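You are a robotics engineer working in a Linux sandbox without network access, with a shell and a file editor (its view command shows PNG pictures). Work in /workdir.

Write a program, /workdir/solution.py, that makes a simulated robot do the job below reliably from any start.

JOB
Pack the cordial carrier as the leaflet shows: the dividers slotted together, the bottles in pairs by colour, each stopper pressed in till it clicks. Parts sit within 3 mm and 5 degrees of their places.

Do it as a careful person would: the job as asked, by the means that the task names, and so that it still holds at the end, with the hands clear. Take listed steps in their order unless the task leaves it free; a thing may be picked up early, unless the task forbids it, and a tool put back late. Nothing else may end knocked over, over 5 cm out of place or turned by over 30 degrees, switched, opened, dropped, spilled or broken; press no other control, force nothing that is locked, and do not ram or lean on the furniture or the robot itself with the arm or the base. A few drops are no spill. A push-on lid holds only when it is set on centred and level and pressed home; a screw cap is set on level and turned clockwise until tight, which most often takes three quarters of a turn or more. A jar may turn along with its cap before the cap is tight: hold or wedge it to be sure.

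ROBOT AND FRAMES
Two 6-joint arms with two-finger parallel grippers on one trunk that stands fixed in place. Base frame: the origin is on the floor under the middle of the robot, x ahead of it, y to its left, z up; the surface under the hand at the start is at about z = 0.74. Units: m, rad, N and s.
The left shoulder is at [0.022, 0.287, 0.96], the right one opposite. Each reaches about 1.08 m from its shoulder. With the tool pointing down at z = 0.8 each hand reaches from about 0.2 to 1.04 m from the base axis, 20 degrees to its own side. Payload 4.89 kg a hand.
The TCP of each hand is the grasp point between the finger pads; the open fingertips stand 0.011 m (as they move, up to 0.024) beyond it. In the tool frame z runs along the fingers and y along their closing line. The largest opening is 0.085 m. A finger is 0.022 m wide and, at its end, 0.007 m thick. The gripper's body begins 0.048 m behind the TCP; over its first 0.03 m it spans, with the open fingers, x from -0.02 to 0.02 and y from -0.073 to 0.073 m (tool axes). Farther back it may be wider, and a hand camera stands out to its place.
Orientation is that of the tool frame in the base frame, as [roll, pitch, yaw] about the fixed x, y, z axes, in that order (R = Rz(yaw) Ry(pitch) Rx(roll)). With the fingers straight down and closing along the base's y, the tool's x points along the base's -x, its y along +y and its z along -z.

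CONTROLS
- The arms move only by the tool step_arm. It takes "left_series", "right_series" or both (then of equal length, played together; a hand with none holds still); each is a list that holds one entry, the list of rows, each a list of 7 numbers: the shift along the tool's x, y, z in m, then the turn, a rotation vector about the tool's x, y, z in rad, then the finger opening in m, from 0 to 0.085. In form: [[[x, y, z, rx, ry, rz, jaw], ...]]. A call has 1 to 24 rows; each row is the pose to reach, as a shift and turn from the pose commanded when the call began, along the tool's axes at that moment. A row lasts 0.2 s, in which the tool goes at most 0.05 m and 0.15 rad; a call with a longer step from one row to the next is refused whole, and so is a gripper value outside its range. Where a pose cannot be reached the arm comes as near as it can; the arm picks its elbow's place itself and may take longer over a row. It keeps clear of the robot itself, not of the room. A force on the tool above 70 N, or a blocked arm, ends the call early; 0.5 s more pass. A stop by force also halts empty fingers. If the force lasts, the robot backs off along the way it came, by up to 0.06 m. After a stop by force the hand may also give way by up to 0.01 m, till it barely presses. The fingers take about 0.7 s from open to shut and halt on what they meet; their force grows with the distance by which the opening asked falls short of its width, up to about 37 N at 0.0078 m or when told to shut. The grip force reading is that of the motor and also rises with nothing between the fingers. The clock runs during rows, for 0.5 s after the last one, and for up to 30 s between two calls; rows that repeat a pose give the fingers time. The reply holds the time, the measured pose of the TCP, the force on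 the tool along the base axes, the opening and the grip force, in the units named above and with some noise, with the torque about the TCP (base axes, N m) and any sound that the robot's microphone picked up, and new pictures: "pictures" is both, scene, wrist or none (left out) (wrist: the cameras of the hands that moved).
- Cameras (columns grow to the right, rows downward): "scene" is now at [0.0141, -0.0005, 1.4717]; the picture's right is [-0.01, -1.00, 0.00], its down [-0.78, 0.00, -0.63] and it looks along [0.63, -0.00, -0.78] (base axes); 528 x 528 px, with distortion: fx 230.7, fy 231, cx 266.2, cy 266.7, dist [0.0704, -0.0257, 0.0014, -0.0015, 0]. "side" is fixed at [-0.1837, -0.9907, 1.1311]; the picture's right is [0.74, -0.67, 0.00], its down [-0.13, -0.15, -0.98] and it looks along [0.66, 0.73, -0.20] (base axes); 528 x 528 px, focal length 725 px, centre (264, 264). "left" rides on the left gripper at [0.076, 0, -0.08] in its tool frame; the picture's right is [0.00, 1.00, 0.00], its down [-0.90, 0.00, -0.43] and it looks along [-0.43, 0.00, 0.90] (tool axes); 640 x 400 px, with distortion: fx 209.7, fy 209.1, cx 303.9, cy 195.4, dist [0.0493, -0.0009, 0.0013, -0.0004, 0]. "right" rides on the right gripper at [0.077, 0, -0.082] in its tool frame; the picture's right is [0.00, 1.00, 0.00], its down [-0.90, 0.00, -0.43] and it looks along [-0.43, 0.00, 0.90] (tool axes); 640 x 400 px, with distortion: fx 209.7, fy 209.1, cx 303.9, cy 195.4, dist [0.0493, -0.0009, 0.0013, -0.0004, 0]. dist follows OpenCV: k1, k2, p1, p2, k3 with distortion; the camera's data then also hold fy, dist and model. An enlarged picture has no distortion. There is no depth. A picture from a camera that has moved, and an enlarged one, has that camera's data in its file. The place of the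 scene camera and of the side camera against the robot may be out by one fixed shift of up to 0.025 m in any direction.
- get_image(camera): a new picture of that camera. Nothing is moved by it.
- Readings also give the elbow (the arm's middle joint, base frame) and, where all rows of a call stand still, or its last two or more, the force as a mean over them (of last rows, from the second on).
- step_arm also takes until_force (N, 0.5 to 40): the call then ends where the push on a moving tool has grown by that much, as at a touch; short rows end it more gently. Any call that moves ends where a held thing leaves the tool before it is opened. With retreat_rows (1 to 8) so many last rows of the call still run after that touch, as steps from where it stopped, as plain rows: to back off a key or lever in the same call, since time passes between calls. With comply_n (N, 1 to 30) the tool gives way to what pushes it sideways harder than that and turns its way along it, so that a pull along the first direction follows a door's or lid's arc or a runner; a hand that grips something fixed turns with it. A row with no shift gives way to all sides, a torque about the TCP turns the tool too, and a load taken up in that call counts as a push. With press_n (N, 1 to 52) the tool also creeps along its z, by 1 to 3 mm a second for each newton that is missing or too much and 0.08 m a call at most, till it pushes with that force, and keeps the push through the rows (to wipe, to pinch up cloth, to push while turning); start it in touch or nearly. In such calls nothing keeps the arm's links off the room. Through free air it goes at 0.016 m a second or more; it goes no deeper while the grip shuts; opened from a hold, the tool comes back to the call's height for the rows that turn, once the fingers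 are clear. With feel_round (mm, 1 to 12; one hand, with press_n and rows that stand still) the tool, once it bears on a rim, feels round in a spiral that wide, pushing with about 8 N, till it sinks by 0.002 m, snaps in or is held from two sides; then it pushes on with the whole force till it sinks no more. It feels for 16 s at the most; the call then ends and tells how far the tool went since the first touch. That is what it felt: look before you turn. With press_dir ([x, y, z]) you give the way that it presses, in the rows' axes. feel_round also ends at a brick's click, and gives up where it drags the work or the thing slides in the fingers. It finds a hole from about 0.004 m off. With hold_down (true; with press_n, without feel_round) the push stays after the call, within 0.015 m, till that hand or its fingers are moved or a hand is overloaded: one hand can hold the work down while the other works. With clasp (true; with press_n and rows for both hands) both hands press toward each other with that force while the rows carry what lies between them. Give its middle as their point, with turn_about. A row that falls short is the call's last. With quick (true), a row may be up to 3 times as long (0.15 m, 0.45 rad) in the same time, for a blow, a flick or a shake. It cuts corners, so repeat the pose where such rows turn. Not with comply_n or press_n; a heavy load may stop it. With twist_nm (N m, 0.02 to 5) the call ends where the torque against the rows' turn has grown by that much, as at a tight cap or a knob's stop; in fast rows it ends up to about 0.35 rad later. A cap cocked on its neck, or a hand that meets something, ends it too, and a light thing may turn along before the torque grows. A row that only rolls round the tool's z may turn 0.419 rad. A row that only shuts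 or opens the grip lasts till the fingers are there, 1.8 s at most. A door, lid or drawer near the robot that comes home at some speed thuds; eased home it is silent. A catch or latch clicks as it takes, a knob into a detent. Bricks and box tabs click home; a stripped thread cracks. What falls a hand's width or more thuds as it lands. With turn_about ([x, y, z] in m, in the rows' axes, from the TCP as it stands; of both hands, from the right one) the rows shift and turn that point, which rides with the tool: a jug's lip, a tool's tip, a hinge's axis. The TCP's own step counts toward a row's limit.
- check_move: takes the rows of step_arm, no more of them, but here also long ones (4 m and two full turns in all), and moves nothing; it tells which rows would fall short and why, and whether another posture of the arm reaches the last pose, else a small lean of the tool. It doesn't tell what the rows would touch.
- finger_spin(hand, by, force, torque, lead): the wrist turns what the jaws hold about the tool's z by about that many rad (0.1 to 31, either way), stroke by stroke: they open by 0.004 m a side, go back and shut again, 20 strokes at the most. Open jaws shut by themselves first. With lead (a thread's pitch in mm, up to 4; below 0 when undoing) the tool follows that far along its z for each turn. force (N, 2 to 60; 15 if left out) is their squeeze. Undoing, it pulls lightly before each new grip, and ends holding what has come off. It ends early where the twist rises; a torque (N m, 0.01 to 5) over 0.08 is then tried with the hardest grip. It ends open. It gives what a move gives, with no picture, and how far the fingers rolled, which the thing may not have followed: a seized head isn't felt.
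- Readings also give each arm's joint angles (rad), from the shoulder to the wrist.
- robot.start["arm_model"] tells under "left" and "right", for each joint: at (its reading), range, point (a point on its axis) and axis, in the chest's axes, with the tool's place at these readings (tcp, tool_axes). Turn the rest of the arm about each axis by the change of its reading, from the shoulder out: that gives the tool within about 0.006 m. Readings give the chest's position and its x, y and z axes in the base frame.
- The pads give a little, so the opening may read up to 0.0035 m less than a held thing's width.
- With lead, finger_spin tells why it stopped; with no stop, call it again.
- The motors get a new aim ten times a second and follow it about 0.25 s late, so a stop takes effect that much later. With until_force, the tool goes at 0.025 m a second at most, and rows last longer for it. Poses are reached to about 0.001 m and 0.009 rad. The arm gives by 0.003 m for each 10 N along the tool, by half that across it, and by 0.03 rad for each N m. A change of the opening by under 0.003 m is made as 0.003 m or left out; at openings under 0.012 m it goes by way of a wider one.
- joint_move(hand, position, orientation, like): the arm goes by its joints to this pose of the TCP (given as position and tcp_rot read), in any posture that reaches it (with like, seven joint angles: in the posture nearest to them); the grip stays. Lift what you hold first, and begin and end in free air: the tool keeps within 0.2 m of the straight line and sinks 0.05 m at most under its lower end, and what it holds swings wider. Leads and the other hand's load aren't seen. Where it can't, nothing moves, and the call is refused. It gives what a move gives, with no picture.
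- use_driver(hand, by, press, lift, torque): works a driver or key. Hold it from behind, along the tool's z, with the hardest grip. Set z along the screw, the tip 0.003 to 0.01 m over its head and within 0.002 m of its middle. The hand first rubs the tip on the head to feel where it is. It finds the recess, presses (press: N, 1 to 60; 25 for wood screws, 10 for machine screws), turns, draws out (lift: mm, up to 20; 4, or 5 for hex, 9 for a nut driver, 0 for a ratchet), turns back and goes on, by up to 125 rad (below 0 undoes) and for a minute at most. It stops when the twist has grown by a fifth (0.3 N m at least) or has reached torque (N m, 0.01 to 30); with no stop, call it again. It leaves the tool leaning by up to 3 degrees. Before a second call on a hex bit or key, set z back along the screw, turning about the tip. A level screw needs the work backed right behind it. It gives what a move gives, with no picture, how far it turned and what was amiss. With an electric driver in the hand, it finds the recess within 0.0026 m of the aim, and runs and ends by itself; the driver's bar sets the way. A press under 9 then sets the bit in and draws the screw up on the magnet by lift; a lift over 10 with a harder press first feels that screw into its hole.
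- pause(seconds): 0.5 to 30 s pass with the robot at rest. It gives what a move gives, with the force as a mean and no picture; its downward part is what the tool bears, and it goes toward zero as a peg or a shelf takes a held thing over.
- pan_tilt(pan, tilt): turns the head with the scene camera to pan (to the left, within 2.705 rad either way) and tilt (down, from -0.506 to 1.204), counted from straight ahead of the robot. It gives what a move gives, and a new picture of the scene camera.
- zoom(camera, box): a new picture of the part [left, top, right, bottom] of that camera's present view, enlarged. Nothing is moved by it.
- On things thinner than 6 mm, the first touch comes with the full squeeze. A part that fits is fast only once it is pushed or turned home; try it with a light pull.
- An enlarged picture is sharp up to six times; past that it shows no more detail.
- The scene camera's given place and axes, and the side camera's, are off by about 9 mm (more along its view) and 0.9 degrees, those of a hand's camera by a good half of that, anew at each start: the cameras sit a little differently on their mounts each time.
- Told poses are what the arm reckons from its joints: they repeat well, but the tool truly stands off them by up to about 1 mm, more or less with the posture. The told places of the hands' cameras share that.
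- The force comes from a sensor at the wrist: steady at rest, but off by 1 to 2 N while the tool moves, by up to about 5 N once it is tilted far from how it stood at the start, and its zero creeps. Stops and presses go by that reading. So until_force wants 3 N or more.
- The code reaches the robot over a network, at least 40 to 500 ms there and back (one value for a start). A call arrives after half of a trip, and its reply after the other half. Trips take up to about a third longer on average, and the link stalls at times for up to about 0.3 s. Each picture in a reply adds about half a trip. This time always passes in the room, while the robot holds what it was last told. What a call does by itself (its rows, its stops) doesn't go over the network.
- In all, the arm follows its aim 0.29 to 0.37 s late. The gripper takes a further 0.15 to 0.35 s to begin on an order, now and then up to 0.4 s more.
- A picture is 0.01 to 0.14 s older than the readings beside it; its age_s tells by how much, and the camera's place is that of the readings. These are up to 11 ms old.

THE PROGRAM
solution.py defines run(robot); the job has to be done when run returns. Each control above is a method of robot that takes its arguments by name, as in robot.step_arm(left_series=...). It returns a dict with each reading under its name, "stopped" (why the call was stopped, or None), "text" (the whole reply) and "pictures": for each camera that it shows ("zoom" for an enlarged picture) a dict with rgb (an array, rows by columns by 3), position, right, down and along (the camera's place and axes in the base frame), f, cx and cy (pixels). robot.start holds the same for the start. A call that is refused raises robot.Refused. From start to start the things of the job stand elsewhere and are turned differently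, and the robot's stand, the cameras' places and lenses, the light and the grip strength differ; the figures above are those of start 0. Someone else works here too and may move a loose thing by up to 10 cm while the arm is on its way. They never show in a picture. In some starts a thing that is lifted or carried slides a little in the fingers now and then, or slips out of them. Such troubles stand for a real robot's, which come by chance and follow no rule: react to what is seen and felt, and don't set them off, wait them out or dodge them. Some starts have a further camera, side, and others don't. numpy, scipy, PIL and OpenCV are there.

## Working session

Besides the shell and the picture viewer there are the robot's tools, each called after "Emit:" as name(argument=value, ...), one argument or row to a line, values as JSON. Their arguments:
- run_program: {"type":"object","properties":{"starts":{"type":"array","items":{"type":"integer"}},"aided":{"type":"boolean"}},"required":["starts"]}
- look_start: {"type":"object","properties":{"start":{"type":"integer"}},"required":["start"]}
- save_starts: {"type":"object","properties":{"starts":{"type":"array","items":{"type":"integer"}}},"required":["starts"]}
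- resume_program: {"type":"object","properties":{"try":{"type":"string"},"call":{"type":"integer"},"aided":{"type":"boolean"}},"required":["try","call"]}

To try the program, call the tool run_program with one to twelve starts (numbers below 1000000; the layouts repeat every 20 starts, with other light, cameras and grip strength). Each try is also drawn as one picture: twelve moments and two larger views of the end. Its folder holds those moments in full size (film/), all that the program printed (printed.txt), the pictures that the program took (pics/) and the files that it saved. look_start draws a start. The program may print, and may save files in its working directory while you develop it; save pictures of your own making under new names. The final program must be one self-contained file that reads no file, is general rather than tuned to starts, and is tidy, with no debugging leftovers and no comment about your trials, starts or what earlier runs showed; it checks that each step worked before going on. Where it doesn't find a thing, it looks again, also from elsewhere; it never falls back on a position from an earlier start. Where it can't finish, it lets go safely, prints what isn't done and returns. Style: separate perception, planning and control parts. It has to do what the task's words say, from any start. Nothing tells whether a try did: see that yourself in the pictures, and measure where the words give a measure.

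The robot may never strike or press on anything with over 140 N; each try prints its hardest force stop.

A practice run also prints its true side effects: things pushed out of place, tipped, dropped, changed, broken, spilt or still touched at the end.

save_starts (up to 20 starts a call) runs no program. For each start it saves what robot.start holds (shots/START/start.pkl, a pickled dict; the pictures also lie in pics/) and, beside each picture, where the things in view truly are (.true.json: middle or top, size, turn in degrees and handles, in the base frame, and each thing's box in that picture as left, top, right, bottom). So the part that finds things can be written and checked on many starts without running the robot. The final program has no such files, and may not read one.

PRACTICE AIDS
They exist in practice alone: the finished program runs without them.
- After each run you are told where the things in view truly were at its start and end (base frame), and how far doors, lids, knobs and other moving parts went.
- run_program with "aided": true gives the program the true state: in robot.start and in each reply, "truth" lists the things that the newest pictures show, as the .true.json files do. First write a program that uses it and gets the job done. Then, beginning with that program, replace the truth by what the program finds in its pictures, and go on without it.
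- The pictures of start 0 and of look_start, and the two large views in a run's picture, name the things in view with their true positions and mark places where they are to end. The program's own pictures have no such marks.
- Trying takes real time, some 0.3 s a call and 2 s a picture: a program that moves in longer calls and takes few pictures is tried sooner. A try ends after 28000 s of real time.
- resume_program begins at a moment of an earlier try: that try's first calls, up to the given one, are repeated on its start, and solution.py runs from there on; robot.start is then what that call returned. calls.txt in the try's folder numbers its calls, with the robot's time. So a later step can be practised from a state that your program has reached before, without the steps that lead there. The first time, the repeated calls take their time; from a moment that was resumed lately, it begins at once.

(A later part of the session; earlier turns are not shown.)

```bash
cd /workdir && cat src/b_models*
```

```text
# -------------------------------------------------------------------- models

def band(value, low, high, soft):
    """One between low and high, fading to zero outside them."""
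    return np.clip(np.minimum(value - low, high - value) / (2 * soft) + 0.5, 0, 1)


@dataclass(frozen=True)
class Colour:
    """A range of hue (degrees) and chroma, in a picture balanced so that the mat is grey."""
    hue: tuple
    chroma: tuple

    def __call__(self, rgb):
        total = rgb.sum(-1) + 30
        warm = (rgb[..., 0] - rgb[..., 1]) / total
        sallow = (rgb[..., 1] - rgb[..., 2]) / total
        return (band(np.arctan2(sallow, warm) / DEG, *self.hue, 3)
                * band(np.hypot(warm, sallow), *self.chroma, 0.015))


ANY = Colour((-360, 360), (-1, 9))
GREY = Colour((-360, 360), (-1, 0.06))
WOOD = Colour((12, 54), (0.07, 0.36))
TAN = Colour((28, 56), (0.07, 0.36))
BROWN = Colour((-14, 28), (0.05, 0.3))
GREEN = Colour((102, 175), (0.06, 1))
YELLOW = Colour((53, 98), (0.09, 1))
RED = Colour((-10, 17), (0.28, 1))
PURPLE = Colour((-85, -12), (0.06, 1))
VIVID = Colour((43, 200), (0.16, 1))


def dark(rgb):
    return band(rgb.mean(-1), -255, 80, 20)


@dataclass(eq=False)
class Kind:
    """A sort of thing. Its frame has the origin at the foot and z up when the thing is packed."""
    name: str
    looks: tuple            # (solid, colour) pairs whose outlines show in a picture
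    bulk: tuple             # solids that take up room
    rests: tuple = (0,)     # tilts in degrees at which it comes to rest
    round: bool = False
    glass: tuple = ()       # solids that show by their outlines alone
    clear: float = 0.3      # score from which it counts as seen
    play: tuple = (0, 0)    # how far it may miss its seat along its x and y and still go in

    def __post_init__(self):
        self.corners = np.vstack([solid.corners for solid in self.bulk])
        self.middle = self.looks[0][0].middle
        self.radius = length(self.corners - self.middle).max()
        self.height = self.corners[:, 2].max()


def bottle(name, colour):
    cordial = (lathe((21, 3.5), (21, 65.8), (19.7, 72.3), (10.7, 84.8)), lathe((8.8, 93.5), (8.8, 94.5)))
    glass = (lathe((21, 0), (23, 2.5), (23, 66.3), (21.7, 72.8), (12.5, 85.8)), lathe((12, 113.2), (12, 118)))
    bulk = (lathe((23, 0), (23, 72), (12, 88), sides=12), lathe((12, 88), (12, 118), sides=12))
    return Kind(name, tuple((solid, colour) for solid in cordial), bulk, (0, 90), True, glass,
                clear=0.2, play=(1.5 * MM, 1.5 * MM))


TABLE_HEIGHT = 0.74
MAT_THICKNESS = 11 * MM
MAT_SLAB = box((-150, 150), (-400, 400), (-11, 0))
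RACK = box((-125, 25), (-370, -280), (0, 18))
STANDS = (box((-85, -15), (-164, -146), (0, 15)), box((-85, -15), (-224, -206), (0, 15)),
          box((76, 94), (-305, -165), (0, 20)))
TABLE = box((-900, 900), (-1200, 1200), (-200, -11))
LEAFLET = Solid([(x, y, z) for y in (-280, 220) for x, z in ((180, -11), (260, 330), (450, 330), (450, -11))])
MAT = Kind("mat", ((MAT_SLAB, GREY),), (MAT_SLAB, RACK, *STANDS))

CARRIER = Kind("carrier", ((box((-61.75, 61.75), (-89.75, 89.75), (0, 70)), WOOD),),
               (box((-62, -53), (-90, 90), (0, 70)), box((53, 62), (-90, 90), (0, 70)),
                box((-62, 62), (-90, -81), (0, 70)), box((-62, 62), (81, 90), (0, 70)),
                box((-62, 62), (-90, 90), (0, 8))))

SHORT_BOARD = plate((53, 0), (56, 10), (56, 62))
SHORT = Kind("short divider", ((SHORT_BOARD, WOOD),), (SHORT_BOARD,), clear=0.4, play=(3 * MM, 1.2 * MM))

HANDLE_BOARDS = (plate((81, 0), (84, 10), (84, 62), (58, 92)), plate((58, 92), (53, 126), (44, 134)))
HANDLE = Kind("handle divider", tuple((board, GREEN) for board in HANDLE_BOARDS), HANDLE_BOARDS,
              clear=0.2, play=(3 * MM, 1.2 * MM))

ELDERFLOWER = bottle("yellow bottle", YELLOW)
ROSEHIP = bottle("red bottle", RED)
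SLOE = bottle("purple bottle", PURPLE)
BOTTLES = (ELDERFLOWER, ROSEHIP, SLOE)

STOPPER = Kind("stopper",
               ((lathe((12.4, 14.1), (12.4, 26), (10.8, 27.5)), BROWN),
                (lathe((5.9, 0), (7.1, 1.9), (7.1, 14.1)), TAN)),
               (lathe((12.5, 13.5), (12.5, 27.5), sides=16), lathe((7.2, 0), (7.2, 13.5), sides=16)),
               (0, 67, 90, 180), True, play=(1.2 * MM, 1.2 * MM))


@dataclass(eq=False)
class Thing:
    kind: Kind
    pose: np.ndarray
    score: float = 1.0      # how well the pictures bear it out, from 0 to 1

    @property
    def middle(self):
        return transform(self.pose, self.kind.middle)

    @property
    def solids(self):
        return [(solid, self.pose) for solid in self.kind.bulk]

    def at_height(self, height):
        return replace(self, pose=raised(self.pose, height - self.pose[2, 3]))


@dataclass(eq=False)
class Seat:
    """A place in the carrier that the leaflet gives to a thing."""
    name: str
    kind: Kind
    pose: np.ndarray                # in the carrier's frame, or in that of the thing under it
    depth: float                    # how far the thing is guided on its way down
    standoff: tuple = (0, 0, 0)     # shift that keeps it clear of its neighbours till then
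    under: "Seat" = None


def leaflet():
    """The steps of the leaflet in their order, each a list of seats."""
    def at(*position):
        return np.array(position) * MM

    steps = [[Seat(f"{side} short divider", SHORT, frame(at(0, y, 8)), 62 * MM)
              for side, y in (("left", 28), ("right", -28))],
             [Seat("handle divider", HANDLE, frame(at(0, 0, 8), yaw=90 * DEG), 62 * MM)]]
    for kind, y in zip(BOTTLES, (56, 0, -56)):
        steps.append([Seat(f"{row} {kind.name}", kind, frame(at(x, y, 8)), 62 * MM, at(x / 4, 0, 0))
                      for row, x in (("far", 28), ("near", -28))])
    steps.append([Seat(f"stopper of the {seat.name}", STOPPER, frame(at(0, 0, 104.5)), 13.5 * MM, under=seat)
                  for row in zip(*steps[2:]) for seat in row])
    return steps


class World:
    """What is known of the things on the table."""

    def __init__(self):
        self.mat = self.carrier = None
        self.loose = []         # things that have still to be packed
        self.packed = {}        # for each filled seat, its thing's pose in the carrier's frame
        self.clutter = {}       # for each side, solids round other things on the table

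    def place_of(self, seat):
        """The pose that a seat's thing is to have."""
        return self.carrier.pose @ (self.packed[seat.under] if seat.under else np.eye(4)) @ seat.pose

    def thing_in(self, seat):
        return Thing(seat.kind, self.carrier.pose @ self.packed[seat])

    def side_of(self, thing):
        return "left" if transform(inverse(self.mat.pose), thing.middle)[1] > 0 else "right"

    def things(self, without=None):
        return [self.carrier, *(self.thing_in(seat) for seat in self.packed if seat is not without),
                *(thing for thing in self.loose if thing is not without)]

    def solids(self, without=None):
        """Everything that the hand has to keep clear of."""
        if self.carrier is None:
            return []
        return [*self.mat.solids, (TABLE, self.mat.pose), (LEAFLET, self.mat.pose),
                *((solid, np.eye(4)) for solids in self.clutter.values() for solid in solids),
                *(solid for thing in self.things(without) for solid in thing.solids)]

    def screens(self, thing, without=None):
        """The solids near a thing that may hide part of it."""
        near = [other for other in self.things(without)
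                if 1 * MM < length(other.middle - thing.middle) < 0.16 and other is not thing]
        return [(solid, other.pose) for other in near
                for solid in (other.kind.bulk[:1] if other.kind.glass else other.kind.bulk)]

    def levels(self, spot):
        """The heights of the surfaces on which a thing at this spot may rest."""
        x, y, _ = transform(inverse(self.mat.pose), spot)
        if LEAFLET.distance(np.array([x, y, 0])) < 5 * MM:
            return np.array([])
        beyond = max(abs(x) - MAT_SLAB.corners[-1, 0], abs(y) - MAT_SLAB.corners[-1, 1])
        heights = [0.0] * int(beyond < 12 * MM) + [-MAT_THICKNESS] * int(beyond > -6 * MM)
        heights += [RACK.corners[-1, 2]] * int(RACK.distance(np.array([x, y, 9 * MM])) < 0)
        return self.mat.pose[2, 3] + np.array(heights)

    def bears(self, thing):
        """Whether there is something under a thing for it to rest on."""
        foot = transform(thing.pose, thing.kind.corners)[:, 2].min()
        in_carrier = CARRIER.looks[0][0].distance(transform(inverse(self.carrier.pose), thing.middle)) < 0
        return not in_carrier and any(abs(foot - self.levels(thing.middle)) < 7 * MM)


# The hand's frame is the tool's turned over: z runs from the TCP up to the wrist,
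# y along the closing line, and the camera rides on the -x side.
TOOL_FROM_HAND = np.diag([-1.0, 1.0, -1.0, 1.0])
HAND_CAMERA = np.array([-76, 0, 81]) * MM
HAND_BODY = box((-105, 60), (-45, 45), (75, 260))


def fingertip(width):
    """How far the fingertips stand beyond the TCP at an opening."""
    return np.sqrt(0.0575 ** 2 - (width / 2 - 0.0055) ** 2) - 0.033


def finger_solids(width):
    """The fingers and their links, in the hand's frame and a little oversize."""
    face, tip = width / 2 / MM - 0.5, -fingertip(width) / MM - 1.5
    solids = []
    for side in (-1, 1):
        pad = [(x, side * y, z) for x in (-12.5, 12.5)
               for y, z in ((face, tip), (face + 10, tip), (face + 20, tip + 22),
                            (face + 20, tip + 45), (face, tip + 45))]
        link = [(x, side * y, z) for x in (-20, 20)
                for y, z in ((face + 4, tip + 36), (face + 22, tip + 30), (75, 60), (75, 90), (0, 90), (0, 46))]
        solids += [Solid(pad), Solid(link)]
    return solids


def finger_pads(width):
    """The two pads as a kind of thing in the hand's frame, and the solids that hide their backs."""
    face, tip = width / 2 / MM, -fingertip(width) / MM
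    profile = [(4.4 + 7 * np.sin(a), 7 - 7 * np.cos(a)) for a in np.linspace(0, np.pi / 2, 5)] + [(11.4, 37.5)]
    pads = [Solid([(edge * x, side * (face + y), tip + z) for x, z in profile for edge in (-1, 1) for y in (0.1, 7.3)])
            for side in (-1, 1)]
    backs = [box((-14, 14), (side * (face + 3), side * (face + 25)), (tip + 8, tip + 50)) for side in (-1, 1)]
    return Kind("pads", tuple((pad, dark) for pad in pads), tuple(pads)), [*backs, box((-20, 20), (-60, 60), (tip + 35, 60))]
```

```bash
cd /workdir && cat src/c_perception*
```

```text
# ---------------------------------------------------------------- perception

@dataclass
class Camera:
    """What has been learnt about a camera: where it truly sits, and its colour cast."""
    mount: np.ndarray = field(default_factory=lambda: np.eye(4))
    grey: np.ndarray = field(default_factory=lambda: np.array([0.97, 1.03, 1.0], np.float32))
    drift: np.ndarray = field(default_factory=lambda: np.zeros(3))      # of its arm's reckoning
    grain: float = 0.2 * MM                                             # how exactly it can place an edge


class View:
    """One picture, freed of distortion, with the place from which it was taken."""

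    def __init__(self, picture, camera, fingers=()):
        self.camera, self.fingers = camera, list(fingers)
        self.focal = picture["f"]
        self.centre = np.array([picture["cx"], picture["cy"]]) - 0.5
        self.rgb = np.ascontiguousarray(picture["rgb"], np.uint8)
        if picture.get("dist") is not None:
            ideal = np.array([[self.focal, 0, self.centre[0]], [0, self.focal, self.centre[1]], [0, 0, 1]])
            lens = ideal.copy()
            lens[1, 1] = picture.get("fy", self.focal)
            self.rgb = cv2.undistort(self.rgb, lens, np.asarray(picture["dist"], float), None, ideal)
        self.told = told_pose(picture)
        self.blurred = {}

    @property
    def pose(self):
        return shifted(self.told @ self.camera.mount, -self.camera.drift)

    @property
    def eye(self):
        return self.pose[:3, 3]

    def local(self, points):
        pose = self.pose
        return (points - pose[:3, 3]) @ pose[:3, :3]

    def project(self, points):
        local = self.local(points)
        return local[..., :2] / np.maximum(local[..., 2:], 0.01) * self.focal + self.centre

    def pixel(self, point):
        """The size of a pixel at a point."""
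        return max(self.local(point)[2], 0.01) / self.focal

    def sees(self, points, solids=()):
        """Whether points lie in the picture with neither the fingers nor the solids before them."""
        pixels = self.project(points)
        seen = ((pixels > 2) & (pixels < np.array(self.rgb.shape[1::-1]) - 3)).all(-1)
        for solid, pose in [*self.fingers, *solids]:
            back = inverse(pose)
            seen &= ~solid.blocks(transform(back, self.eye), transform(back, points))
        return seen

    def sample(self, pixels, spacing):
        """The balanced colours at a 2-D array of pixels that lie about this many pixels apart."""
        blur = max(1, round(0.6 * spacing))
        if blur not in self.blurred:
            self.blurred[blur] = cv2.GaussianBlur(self.rgb.astype(np.float32), (0, 0), blur)
        colours = cv2.remap(self.blurred[blur], pixels.astype(np.float32), None, cv2.INTER_LINEAR,
                            borderMode=cv2.BORDER_REPLICATE)
        return colours / self.camera.grey


def told_pose(picture):
    """The pose of the camera as a picture's data give it."""
    left, _, right = np.linalg.svd(np.array([picture["right"], picture["down"], picture["along"]]).T)
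    pose = frame(picture["position"])
    pose[:3, :3] = left @ right
    return pose


class Chart:
    """A level patch of the room on which views are laid out as if seen from above."""

    def __init__(self, centre, reach, cell):
        self.centre, self.cell = np.asarray(centre, float), cell
        self.half = np.ceil(np.broadcast_to(reach, 2) / cell).astype(int)
        self.shape = tuple(2 * self.half[::-1] + 1)
        x, y = np.meshgrid(*(np.arange(-n, n + 1) * cell for n in self.half))
        self.points = self.centre + np.dstack([x, y, np.zeros_like(x)])

    def colours(self, view):
        return view.sample(view.project(self.points), self.cell / view.pixel(self.centre))

    def seen(self, view):
        """One where the view shows the patch, zero outside it and behind the fingers."""
        shown = np.zeros(view.rgb.shape[:2], np.float32)
        shown[2:-2, 2:-2] = 1
        for solid, pose in view.fingers:
            outline = cv2.convexHull(view.project(transform(pose, solid.corners)).astype(np.int32))
            cv2.fillConvexPoly(shown, outline, 0)
        return cv2.remap(shown, view.project(self.points).astype(np.float32), None, cv2.INTER_NEAREST)

    def draw(self, view, solids):
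        """Numbers each cell by the solid that covers it in the view, from one; zero for none."""
        eye = view.eye
        labels = np.zeros(self.shape, np.uint8)
        depths = [length(transform(pose, solid.middle) - eye) for solid, pose in solids]
        for index in np.argsort(depths)[::-1]:
            solid, pose = solids[index]
            rays = transform(pose, solid.corners) - eye
            cast = eye + rays * (self.centre[2] - eye[2]) / np.minimum(rays[:, 2:], -0.01)
            cells = ((cast - self.centre)[:, :2] / self.cell + self.half) * 16
            cv2.fillConvexPoly(labels, cv2.convexHull(cells.astype(np.int32)), int(index) + 1, shift=4)
        return labels


def match(kind, poses, views, reach):
    """Slides each pose sideways, by up to reach, to where the colours suit it best.

    Returns things scored by how much of their outline is filled with their
    colour, less how much of that colour lies around it.
    """
    centre = np.mean([transform(pose, kind.middle) for pose in poses], 0)
    cell = np.clip(kind.radius / 30, 1 * MM, 6 * MM)
    slide = int(np.ceil(reach / cell))
    stencil = Chart(centre, 1.6 * kind.radius + 6 * cell, cell)
    chart = Chart(centre, (stencil.half + slide - 0.5) * cell, cell)
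    rim = cv2.getStructuringElement(cv2.MORPH_ELLIPSE, (9, 9))
    sums = np.zeros((len(poses), 4, 2 * slide + 1, 2 * slide + 1), np.float32)
    for view in views:
        rgb, seen = chart.colours(view), chart.seen(view)
        evidence = [(colour(rgb) * seen).astype(np.float32) for _, colour in kind.looks]
        for index, pose in enumerate(poses):
            labels = stencil.draw(view, [(solid, pose) for solid, _ in kind.looks])
            inside = (labels > 0).astype(np.float32)
            around = cv2.dilate(inside, rim) - inside
            for number, shows in enumerate(evidence, 1):
                sums[index, 0] += cv2.matchTemplate(shows, (labels == number).astype(np.float32), cv2.TM_CCORR)
            sums[index, 1] += cv2.matchTemplate(0.8 * seen + 0.2, inside, cv2.TM_CCORR)
            sums[index, 2] += cv2.matchTemplate(evidence[0], around, cv2.TM_CCORR)
            sums[index, 3] += cv2.matchTemplate(seen, around, cv2.TM_CCORR)
    scores = sums[:, 0] / (sums[:, 1] + 1) - sums[:, 2] / (sums[:, 3] + 1)
    found = []
    for pose, score in zip(poses, scores):
        row, column = np.unravel_index(score.argmax(), score.shape)
        found.append(Thing(kind, shifted(pose, np.array([column - slide, row - slide, 0]) * cell), score.max()))
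    return sorted(found, key=lambda thing: -thing.score)


def outline(view, solid, pose):
    """Points spread along a solid's outline in a view, and the outward direction at each."""
    corners = transform(pose, solid.corners)
    pixels = view.project(corners)
    order = cv2.convexHull(pixels.astype(np.float32), returnPoints=False).ravel()
    after = np.roll(order, -1)
    sides = pixels[after] - pixels[order]
    ends = np.cumsum(length(sides))
    count = int(np.clip(ends[-1] / 5, 24, 120))
    along = (np.arange(count) + 0.5) / count * ends[-1]
    side = np.searchsorted(ends, along)
    share = 1 - (ends[side] - along) / length(sides[side])
    points = corners[order[side]] + share[:, None] * (corners[after[side]] - corners[order[side]])
    return points, unit(sides[side][:, ::-1] * (1, -1))


@dataclass
class Edges:
    """Outline points of a model, with the edges that a picture shows across each of them."""
    points: np.ndarray      # in the base frame
    normals: np.ndarray     # change of a point's offset as it moves, in the base frame
    by_mount: np.ndarray    # change of its offset as the camera shifts and turns on its mount
    grain: np.ndarray       # how exactly an offset can be read
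    offsets: np.ndarray     # how far out each edge lies
    strengths: np.ndarray   # how clear each edge is, with the model's colour inside it
    weights: np.ndarray     # the same, lessened where that colour goes on outside

    def support(self, moved, slack=0.0):
        """The share of the points that lie on an edge once they have moved out by so much."""
        misses = (self.offsets - np.reshape(moved, (-1, 1))) / np.maximum(1.5 * self.grain, slack)[:, None]
        hits = np.minimum(1.5 * self.strengths, 1) * np.exp(-0.5 * misses ** 2)
        return hits.max(1).sum() / (len(hits) + 5)


def find_edges(view, solid, colour, pose, reach, hiding):
    points, outward = outline(view, solid, pose)
    seen = view.sees(points, hiding)
    if not seen.any():
        return None
    points, outward = points[seen], outward[seen]
    local = view.local(points)
    pixel = local[:, 2] / view.focal
    step = max(1.0, reach / np.median(pixel) / 14)
    across = np.arange(-18, 19) * step
    rays = view.project(points)[:, None] + across[:, None] * outward[:, None]
    beside = 1.5 * step * outward[:, None, ::-1] * (1, -1)
    rgb = sum(view.sample(rays + k * beside, step) for k in (-1, 0, 1)) / 3
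    shows = colour(rgb)
    change = length(np.gradient(np.sqrt(rgb + 10), axis=1))
    before, here, behind = change[:, 3:-5], change[:, 4:-4], change[:, 5:-3]
    peaks = here >= maximum_filter1d(change, 5, axis=1)[:, 4:-4]
    exact = np.clip((behind - before) / np.maximum(2 * (2 * here - before - behind), 1e-6), -0.5, 0.5)
    strengths = peaks * here ** 2 / (here ** 2 + 0.2 ** 2) * np.maximum(shows[:, 2:-6], shows[:, :-8])
    weights = strengths * (1 - 0.8 * np.minimum(shows[:, 6:-2], shows[:, 8:]))
    normals = np.c_[outward, -(outward * local[:, :2]).sum(1) / local[:, 2]]
    return Edges(points, normals @ view.pose[:3, :3].T, -np.c_[normals, np.cross(local, normals)],
                 np.maximum(0.8 * pixel, view.camera.grain), (across[4:-4] + exact * step) * pixel[:, None],
                 strengths, weights)


def gather_edges(kind, pose, views, reach, hiding):
    found = []
    looks = kind.looks
    if kind.glass:
        looks = [(solid, ANY) for solid in (*kind.glass, *(solid for solid, _ in looks))]
    for view, (solid, colour) in itertools.product(views, looks):
        own = [(other, pose) for other, _ in kind.looks if other is not solid]
        found.append(find_edges(view, solid, colour, pose, reach, own + list(hiding)))
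    found = [vars(edges).values() for edges in found if edges]
    return Edges(*map(np.concatenate, zip(*found))) if found else None


def freedom(shift, turn):
    """How far a pose may be off: millimetres along, and degrees about, each of three axes."""
    return np.r_[np.broadcast_to(shift, 3) * MM, np.broadcast_to(turn, 3) * DEG]


FIXED = freedom(0, 0)


def refine(thing, views, free, reach, hiding=(), axes=np.eye(3), mount_free=FIXED):
    """Fits a thing's outline to the edges that lie within reach of it in the views.

    free is the freedom of its pose along the given axes. With mount_free the
    camera that took the views is moved on its mount as well. The score of the
    result is the share of its outline that has an edge on it.
    """
    kind, camera = thing.kind, views[0].camera
    pivot, mount, pose = thing.middle, camera.mount, thing.pose
    scale, state = np.r_[free, mount_free], np.zeros(12)
    for reach in np.geomspace(reach, min(reach, 1.2 * MM), 2 + int(reach > 2.5 * MM) + int(reach > 6 * MM)):
        edges = gather_edges(kind, pose, views, reach, hiding)
        if edges is None:
            return Thing(kind, pose, 0.0)
        levers = np.cross(edges.points - transform(pose, kind.middle), edges.normals)
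        slopes = np.c_[edges.normals @ axes, levers @ axes, edges.by_mount] * scale
        step = np.zeros(12)
        for width in np.geomspace(reach / 2, reach / 6, 8):
            width = np.maximum(width, edges.grain)[:, None]
            nearness = np.exp(-0.5 * ((edges.offsets - (slopes @ step)[:, None]) / width) ** 2)
            share = edges.weights * nearness
            share /= (share.sum(1, keepdims=True) + 0.15) * np.minimum(width, 3 * edges.grain[:, None]) ** 2 * 6
            step = np.linalg.solve(slopes.T @ (slopes * share.sum(1)[:, None]) + np.eye(12),
                                   slopes.T @ (share * edges.offsets).sum(1) - state)
        state += step
        shift, turn, mount_shift, mount_turn = (state * scale).reshape(4, 3)
        pose = twist(pivot + axes @ shift, axes @ turn) @ shifted(thing.pose, -pivot)
        camera.mount = mount @ twist(mount_shift, mount_turn)
    return Thing(kind, pose, edges.support(slopes @ step))


def best_fit(guesses, views, free, hiding=(), axes=np.eye(3)):
    """Refines the likeliest of many guesses, each scored by its odds beforehand, and keeps the best."""
    def promise(guess):
        edges = gather_edges(guess.kind, guess.pose, views, 2 * MM, hiding)
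        return edges.support(0.0, 0.7 * MM) * guess.score if edges else 0.0

    fits = [(refine(guess, views, free, 2 * MM, hiding, axes), guess.score)
            for guess in sorted(guesses, key=promise)[-5:]]
    return max(fits, key=lambda fit: fit[0].score * fit[1])[0]


def find_in_hand(thing, hand, views, hiding=()):
    """Where a held thing is, allowing for its having slid down or turned between the fingers."""
    guesses = []
    for sunk, turned in grid(np.r_[4, 2, 1, 0, -1, -2:-34:-2], (0, *(s * a for a in (2, 5, 8, 12, 16) for s in (-1, 1)))):
        if abs(turned) < 3 or sunk % 4 == 0:
            pose = raised(hand @ frame(pitch=turned * DEG) @ inverse(hand) @ thing.pose, sunk * MM)
            guesses.append(Thing(thing.kind, pose, 1 - 0.003 * abs(sunk) - 0.01 * abs(turned)))
    return best_fit(guesses, views, freedom((0.7, 0.7, 1.5), (0.5, 1.5, 0.7)), hiding, hand[:3, :3])


def find_again(thing, views, hiding=()):
    """Where a resting thing is now, if it is still within a few millimetres of where it was."""
    steps = np.arange(-3, 4) * 1.5 * MM
    guesses = [Thing(thing.kind, shifted(thing.pose, by), 1 - 5 * length(by))
               for by in grid(steps, steps, [0]) if length(by) < 5 * MM]
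    lying = abs(np.sin(tilt(thing.pose))) > 0.1
    return best_fit(guesses, views, freedom((2, 2, 0.4), (lying, lying, 2)), hiding)


def spots(colour, views, chart, size, known=()):
    """Places on a chart, best first, where the views agree on a patch of a colour of about this size."""
    shown, seen = np.zeros(chart.shape), np.full(chart.shape, 0.01)
    for view in views:
        visible = chart.seen(view)
        shown += colour(chart.colours(view)) * visible * (chart.draw(view, known) == 0)
        seen += visible
    share = shown / seen
    inner = cv2.GaussianBlur(share, (0, 0), size / 4 / chart.cell)
    contrast = inner - cv2.GaussianBlur(share, (0, 0), size / chart.cell)
    peaks = (contrast == maximum_filter(contrast, 2 * int(size / 2 / chart.cell) + 1)) & (contrast > 0.12)
    return chart.points[peaks][np.argsort(-contrast[peaks])]


def resting_poses(kind, spot, levels):
    """The ways in which a thing may rest on each level with its middle over a spot."""
    poses = []
    for level, rest in itertools.product(levels, kind.rests):
        if kind.round:
            headings = (0,) if rest % 180 == 0 else range(0, 360, 20 if kind.radius < 0.03 else 10)
        else:
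            headings = range(0, 180, 6)
        for heading in headings:
            pose = frame(yaw=heading * DEG, pitch=rest * DEG)
            offset = spot - transform(pose, kind.middle)
            offset[2] = level - transform(pose, kind.corners)[:, 2].min()
            poses.append(shifted(pose, offset))
    return poses


def come_to_rest(thing, views, hiding=()):
    """Fits a thing once more, bolt upright if it is nearly so, else with its y axis level."""
    lean = tilt(thing.pose)
    if 9 * DEG < lean < 171 * DEG:
        return replace(thing, pose=levelled(thing.pose))
    upright = frame(yaw=angles(thing.pose)[0], pitch=np.pi * (lean > np.pi / 2))
    guess = Thing(thing.kind, shifted(upright, thing.middle - transform(upright, thing.kind.middle)))
    return refine(guess, views, freedom((2, 2, 1.5), (0, 0, 2)), 2 * MM, hiding)


def recognise(kind, spot, levels, views, reach, hiding=()):
    """The thing of this kind near a spot that the views bear out best, scored by colour and outline."""
    views = [view for view in views if view.sees(spot[None])[0]]
    best = Thing(kind, frame(spot), 0.0)
    if not views or not len(levels):
        return best
    guesses = match(kind, resting_poses(kind, spot, levels), views, reach)
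    rivals = []
    for guess in guesses:
        same_rest = [rival for rival in rivals if abs(tilt(rival.pose) - tilt(guess.pose)) < DEG]
        twins = [rival for rival in same_rest if guess.pose[:3, 2] @ rival.pose[:3, 2] > np.cos(50 * DEG)
                 and abs(guess.pose[2, 3] - rival.pose[2, 3]) < MM]
        if guess.score > max(0.25, guesses[0].score - 0.3) and len(same_rest) < 4 and not twins:
            rivals.append(guess)
    for guess in rivals:
        thing = refine(guess, views, freedom((5, 5, 2), (4, 4, 10)), 5 * MM, hiding)
        thing = come_to_rest(thing, views, hiding)
        if not kind.round:
            thing = find_again(thing, views, hiding)
        thing.score *= max(0.0, fill(thing, views))
        best = max(best, thing, key=lambda thing: thing.score)
    return best


def fill(thing, views):
    """How well a thing's colour fills its outline and stops there."""
    return match(thing.kind, [thing.pose], views, 0)[0].score


def search(kind, views, world, centre, reach):
    """Things of a kind that the views suggest around a place, likeliest first."""
    chart = Chart((*centre[:2], world.mat.pose[2, 3] + min(kind.middle[2], 0.04)), reach, 3 * MM)
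    known = [solid for thing in world.things() for solid in thing.solids]
    found = []
    for spot in spots(kind.looks[0][1], views, chart, np.clip(kind.radius * 0.7, 0.025, 0.07), known)[:24]:
        levels = world.levels(spot)
        if kind is SHORT:
            levels = levels[levels == world.mat.pose[2, 3]]
        found.append(recognise(kind, spot, levels, views, 0.7 * kind.radius))
    return distinct([thing for thing in found if thing.score > 0.7 * kind.clear and world.bears(thing)], world.things())


def distinct(things, known):
    """The things, likeliest first, without those that would stand inside a likelier or a known one."""
    kept = []
    for thing in sorted(things, key=lambda thing: -thing.score):
        gaps = [solid.distance(transform(inverse(pose), thing.middle))
                for other in [*known, *kept] for solid, pose in other.solids]
        if thing.score > 0 and min(gaps) > 6 * MM:
            kept.append(thing)
    return kept


def find_clutter(views, world, centre, reach):
    """Low mounds round whatever else shows in bright colours on the table."""
    level = world.mat.pose[2, 3] - MAT_THICKNESS
    chart = Chart((*centre[:2], level + 10 * MM), reach, 4 * MM)
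    known = [solid for thing in world.things() for solid in thing.solids]
    votes = np.zeros(chart.shape)
    for view in views:
        rgb = chart.colours(view)
        vivid = (VIVID(rgb) + RED(rgb) + PURPLE(rgb)) * (chart.draw(view, known) == 0)
        votes += (vivid - 0.5) * chart.seen(view)
    count, labels = cv2.connectedComponents(cv2.erode((votes > 0).astype(np.uint8), np.ones((5, 5))))
    mounds = []
    for label in range(1, count):
        points = chart.points[labels == label, :2]
        if len(points) > 150:
            rim = points[ConvexHull(points, qhull_options="QJ").vertices]
            rings = [np.c_[rim + shrink * (points.mean(0) - rim), np.full(len(rim), level + height)]
                     for shrink, height in ((0, 0), (0, 15 * MM), (0.4, 65 * MM))]
            mounds.append(Solid(np.vstack(rings) / MM))
    return mounds


def find_mat(views):
    """The mat, wherever it lies on the table before the robot."""
    guesses = [frame((0.72, 0, TABLE_HEIGHT + MAT_THICKNESS), yaw) for yaw in np.arange(-30, 31, 5) * DEG]
    rough = match(MAT, guesses, views, 0.3)[0]
    return replace(refine(rough, views, freedom((20, 20, 0), (0, 0, 5)), 15 * MM), score=rough.score)


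def find_carrier(views, near, reach):
    """The carrier within reach of a pose, however it is turned by up to 45 degrees."""
    rough = match(CARRIER, near @ frame(yaw=np.arange(-42, 43, 7) * DEG), views, reach)[0]
    return replace(refine(rough, views, freedom((10, 10, 0), (0, 0, 5)), 10 * MM), score=rough.score)


def seat_camera(carrier, views, hand, width, close_up):
    """Fits a hand's camera to its mount: its place by the finger pads, its aim by the carrier."""
    free = freedom((10, 10, 2), (0, 0, 2))
    for reach in (15 * MM, 3 * MM):
        carrier = refine(carrier, views, free, reach, mount_free=freedom(6, 1))
    pads, backs = finger_pads(width)
    for _ in range(4):
        refine(Thing(pads, hand), [close_up], FIXED, 3 * MM, [(back, hand) for back in backs],
               mount_free=freedom(3, 0))
        carrier = refine(carrier, views, free, 2 * MM, mount_free=freedom(0, 0.5))
    return carrier


def balance(view, mat):
    """Sets the colour cast of a view's camera from the mat."""
    points = transform(mat.pose, grid(np.linspace(-0.13, 0.13, 30), np.linspace(-0.37, 0.37, 60), [0]))
    rgb = view.sample(view.project(points)[None], 1)[0]
    rgb = rgb[(GREY(rgb) > 0.1) & view.sees(points) & (rgb.min(1) > 30) & (rgb.max(1) < 235)]
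    if len(rgb) > 100:
        view.camera.grey = view.camera.grey * np.median(rgb / rgb.mean(1, keepdims=True), 0)
```

```bash
cd /workdir && ls dev && cat dev/ed.py dev/tail.py dev/odd.py dev/cases.py dev/build.sh && cat runs/011_start5/printed.txt | head -20
```

```text
S.pkl
build.sh
c1.py
c2.py
calls.py
calset.pkl
calset.py
cams.pkl
cases.py
col.py
collect.py
data.py
ed.py
last.sh
lib.py
m0r.npy
mont.py
mouths.pkl
o1.txt
odd.py
p1.py
p2.py
q.py
show.py
t1.py
t2.py
t3.py
t4.py
t5.py
t6.py
t7.py
t8.py
t9.py
tail.py
whole.py
x_base.py
x_vis.py
def sub(p,*pairs):
    p='/workdir/src/'+[f for f in __import__('os').listdir('/workdir/src') if f.startswith(p)][0]; s=open(p).read()
    for a,b in pairs:
        assert a in s,a
        s=s.replace(a,b)
    open(p,'w').write(s)
def cut(p,a,b,new):
    p='/workdir/src/'+[f for f in __import__('os').listdir('/workdir/src') if f.startswith(p)][0]; s=open(p).read()
    i=s.index(a); j=s.index(b,i) if b else len(s)
    open(p,'w').write(s[:i]+new+s[j:])


# ======================= development tail (recording) =======================
import pickle as _pk, time as _time, traceback as _tb, functools as _ft, os as _os
_LOG = []; _T = [None]; _F = [None]; _NOW = [0.0]
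def say(*a):
    if _F[0] is None: _F[0] = open('log.txt', 'w')
    print('%d %.0f' % (len(_LOG), _NOW[0]), *a, file=_F[0], flush=True)
def _pack(r):
    r = dict(r)
    if r.get('pictures'): r['pictures'] = {k: {**p, 'rgb': cv2.imencode('.png', np.ascontiguousarray(p['rgb']))[1]} for k, p in r['pictures'].items()}
    return r
def _unpack(r):
    r = dict(r)
    if r.get('pictures'): r['pictures'] = {k: {**p, 'rgb': cv2.imdecode(p['rgb'], 1)} for k, p in r['pictures'].items()}
    return r
class _End(BaseException): pass
class _Proxy:
    def __init__(s, robot, old=None, upto=None):
        s.r = robot; s.old = old; s.upto = upto
        s.Refused = robot.Refused if robot else type('Refused', (Exception,), {})
        s.start = _unpack(old[0][2]) if old else robot.start
        _LOG.append(('start', {}, _pack(s.start))); s.note(s.start)
    def note(s, r):
        t = r.get('truth'); t = t['things'] if isinstance(t, dict) else t
        if t: _T[0] = t
        _NOW[0] = r.get('time', _NOW[0])
    def __getattr__(s, name):
        def call(**kw):
            n = len(_LOG)
            if s.old and n <= (s.upto or len(s.old) - 1):
                if s.old[n][0] != name: say('DIVERGED', name, s.old[n][0]); raise _End
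                r = _unpack(s.old[n][2])
            elif s.r is None: raise _End
            else: r = getattr(s.r, name)(**kw)
            _LOG.append((name, kw, _pack(r))); s.note(r)
            ex = [x[:130] for x in r['text'].split('\n') if x.startswith('heard')]
            st = r.get('stopped')
            if ex or (st and 'as much as was asked' not in st): say('EVENT', ex, st and st[:130])
            return r
        return call
_KN = {'short': SHORT, 'handle': HANDLE, 'elder': ELDERFLOWER, 'rose': ROSEHIP, 'sloe': SLOE, 'cork': STOPPER, 'bottle carrier': CARRIER}
def _r(v, n=1): return str(np.round(np.asarray(v, float), n).tolist()).replace(' ', '')
def _err(t):
    c = transform(t.pose, [0, 0, t.kind.height / 2])
    X = [x for x in _T[0] or [] if any(x['name'].startswith(k) and v is t.kind for k, v in _KN.items())]
    s = '%s %.2f %s t%.0f' % (t.kind.name[:6], t.score, _r(c * 1000), tilt(t.pose) / DEG)
    if X:
        x = min(X, key=lambda x: length(np.array(x['centre']) - c)); s += ' ERR%s T%s' % (_r((c - x['centre']) * 1000), x.get('tilt'))
    return s
def _wrap(owner, name, after):
    f = getattr(owner, name) if owner else globals()[name]
    @_ft.wraps(f)
    def g(*a, **k):
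        t0 = _time.process_time(); r = f(*a, **k); m = after(r, *a, **k); dt = _time.process_time() - t0
        if m: say(name, m, '(%.0fs)' % dt if dt > 3 else '')
        return r
    setattr(owner, name, g) if owner else globals().__setitem__(name, g)
_ang = lambda p: _r(angles(p) / DEG, 0)
_wrap(None, 'find_mat', lambda r, *a: '%.2f %s %s' % (r.score, _r(r.pose[:3, 3] * 1000), _ang(r.pose)))
_wrap(None, 'find_carrier', lambda r, *a: _err(r) + _ang(r.pose))
_wrap(None, 'search', lambda r, k, *a: k.name + ' ' + ' '.join('%.2f' % t.score for t in r))
_wrap(None, 'find_again', lambda r, t, v, *a: not _IN[0] and _err(r) + ' moved' + _r((r.middle - t.middle) * 1000) + ' fill %.2f' % fill(r, v))
_wrap(None, 'find_in_hand', lambda r, t, h, *a: _err(r) + ' slid' + _r((r.middle - t.middle) @ h[:3, :3] * 1000) + _r(angles(inverse(h) @ r.pose @ inverse(t.pose) @ h) / DEG))
_wrap(None, 'plan_step', lambda p, l, w, s: s.name + (' NONE' if not p else ' %s%s %s>%s cost %.1f' % (p.side, '' if p.seat else ' DETOUR', _ang(p.start @ p.grasp.pose), _ang(p.goal @ p.grasp.pose), p.cost)))
_wrap(Scout, 'calibrate', lambda r, s, side, first: '%s %s %s mount %s drift %s mat %s' % (side, _err(s.world.carrier), _r(angles(s.world.carrier.pose) / DEG), _r(s.crew.arms[side].camera.mount[:3, 3] * 1000), _r(s.crew.arms[side].camera.drift * 1000), _r(s.world.mat.pose[:3, 3] * 1000)))
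_wrap(Scout, 'check_carrier', lambda r, s, a: ('' if r else 'UNSEEN ') + _err(s.world.carrier) + _r(angles(s.world.carrier.pose)[:1] / DEG))
_wrap(Scout, 'survey', lambda r, s, side, *a: side + ' ' + str(dict(Counter(t.kind.name[:6] for t in s.world.loose))) + ' clutter %d' % len(s.world.clutter[side]))
_wrap(Packer, 'lower', lambda r, s, arm, hand, d: '%s %s' % (r, _r((arm.pose - hand)[:3, 3] * 1000)))
_wrap(Arm, 'feel', lambda r, a, g, f, *x: f > 10 and '%s %s F%s' % (r, f, a.link.readings[a.name + '_contact_force']))
_rec = recognise; _IN = [0]
def recognise(kind, spot, levels, views, reach, hiding=()):
    _IN[0] = 1; r = _rec(kind, spot, levels, views, reach, hiding); _IN[0] = 0
    if isinstance(views, tuple): say('examine', _err(r))
    return r
_print = print
def print(*a, **k):
    if 'file' not in k: say('PRINT', *a)
    _print(*a, **k)
_run = run
REPLAY = None
def run(robot):
    old = _pk.load(open(REPLAY[0], 'rb')) if REPLAY else None
    t0 = _time.process_time()
    try: _run(_Proxy(robot, old, REPLAY and REPLAY[1]))
    except _End: pass
    except Exception: say(_tb.format_exc()); _print(_tb.format_exc()[-600:])
    finally:
        say('cpu %.0f' % (_time.process_time() - t0))
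        if robot: _pk.dump(_LOG, open('log.pkl', 'wb'))
import sys,re,glob,numpy as np
for d in sys.argv[1:]:
    print('==',d.split('/')[-1])
    for l in open(d+'/log.txt'):
        w=l.split(); k=w[2] if len(w)>2 else ''; m=re.search(r'ERR\[(.*?)\]',l); e=np.array(eval(m.group(1))) if m else None
        odd=k in('PRINT','cpu') or not w[0].isdigit() or (k=='EVENT' and 'snap' not in l) or (k=='lower' and 'False' in l) or 'DETOUR' in l or 'NONE' in l or 'UNSEEN' in l
        if e is not None and k in('find_again','find_in_hand','check_carrier','calibrate'): odd|=abs(e[:2]).max()>2.4 or abs(e[2])>3.5
        if k=='find_in_hand': odd|=abs(np.array(eval(re.search(r'slid(\[.*?\])',l).group(1)))).max()>3.5 or float(w[-6 if m else -4])<.45
        if k=='find_again': odd|=float(w[-8 if m else -6])<.42
        if odd: print(re.sub(r'\.0([,\]])',r'\1',l.rstrip())[:165])
"""replay a run with its own solution.py, capture perception inputs in plain form"""
import sys,os,pickle,importlib.util,cv2,numpy as np
def capture(run):
    d='/workdir/runs/'+run; out=d+'/cases.pkl'
    if os.path.exists(out): return pickle.load(open(out,'rb'))
    os.makedirs('/tmp/rp%d'%os.getpid(),exist_ok=True); cwd=os.getcwd(); os.chdir('/tmp/rp%d'%os.getpid())
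    sp=importlib.util.spec_from_file_location('sol',d+'/solution.py'); S=importlib.util.module_from_spec(sp); sys.modules['sol']=S; sp.loader.exec_module(S)
    C=[]; memo={}
    def plain(x):
        if isinstance(x,S.View):
            k=x.__dict__.get('_png')
            if k is None: k=x._png=cv2.imencode('.png',x.rgb)[1]
            return ('V',k,x.focal,x.centre,x.told,dict(vars(x.camera)),plain(x.fingers))
        if isinstance(x,S.Solid): return ('S',x.corners)
        if isinstance(x,S.Kind): return ('K',x.name)
        if isinstance(x,S.Thing): return ('T',x.kind.name,x.pose,x.score)
        if isinstance(x,S.World): return ('W',plain(x.mat),plain(x.carrier),plain(x.loose),{s.name:p for s,p in x.packed.items()},{k:plain(v) for k,v in x.clutter.items()})
        if isinstance(x,S.Seat): return ('E',x.name)
        if isinstance(x,(list,tuple)): return [plain(y) for y in x]
        if isinstance(x,dict): return None
        return x
    depth=[0]
    for name in 'recognise find_again find_in_hand search find_clutter find_carrier plan_step refine'.split():
        def mk(name,f):
            def g(*a,**k):
                if not depth[0]: C.append(dict(f=name,n=len(S._LOG),args=plain(a),truth=S._T[0]))
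                depth[0]+=1
                try: return f(*a,**k)
                finally: depth[0]-=1
            return g
        setattr(S,name,mk(name,getattr(S,name)))
    S.REPLAY=(d+'/log.pkl',None); S.run(None); os.chdir(cwd)
    pickle.dump(C,open(out,'wb')); return C
def build(x):
    import whole as W
    K={k.name:k for k in(W.MAT,W.CARRIER,W.SHORT,W.HANDLE,W.STOPPER,*W.BOTTLES)}; seats={s.name:s for st in SEATS() for s in st}
    if isinstance(x,list): return [build(y) for y in x]
    if not isinstance(x,tuple): return x
    if x[0]=='S': return W.Solid(x[1]*1000)
    if x[0]=='K': return K[x[1]]
    if x[0]=='E': return seats[x[1]]
    if x[0]=='T': return W.Thing(K[x[1]],x[2],x[3])
    if x[0]=='W':
        w=W.World(); w.mat,w.carrier,w.loose=map(build,x[1:4]); w.packed={seats[k]:v for k,v in x[4].items()}; w.clutter={k:build(v) for k,v in x[5].items()}; return w
    v=W.View.__new__(W.View); v.rgb=cv2.imdecode(x[1],1); v.focal,v.centre,v.told=x[2:5]; v.camera=W.Camera(**x[5]); v.fingers=build(x[6]); v.blurred={}; return v
_S=[]
def SEATS():
    import whole as W
    if not _S: _S.extend(W.leaflet())
    return _S
def cases(run,f=None,n=None):
    return [dict(c,args=build(c['args'])) for c in capture(run) if (f is None or c['f']==f) and (n is None or c['n']==n)]
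if __name__=='__main__':
    for r in sys.argv[1:]: print(r,len(capture(r)))
#!/bin/bash
cd /workdir; python - "$@" <<'P'
import sys,glob
s='\n'.join(open(f).read() for f in sorted(glob.glob('src/*.py')))
if 'final' not in sys.argv: s+=open('dev/tail.py').read()
if len(sys.argv)>2: s+='\nREPLAY=(%r,%d)\n'%('/workdir/runs/'+sys.argv[1]+'/log.pkl',int(sys.argv[2]))
open('solution.py','w').write(s)
P
stopper of the near purple bottle: no stopper that could be taken is in sight
stopper of the near purple bottle: no stopper that could be taken is in sight
stopper of the near purple bottle: no stopper that could be taken is in sight
stopper of the near purple bottle: no stopper that could be taken is in sight
stopper of the near purple bottle: no stopper that could be taken is in sight
stopper of the near purple bottle: no stopper that could be taken is in sight
stopper of the near purple bottle: no stopper that could be taken is in sight
stopper of the near purple bottle: no stopper that could be taken is in sight
stopper of the near purple bottle: no stopper that could be taken is in sight
Not done: stopper of the near purple bottle
```

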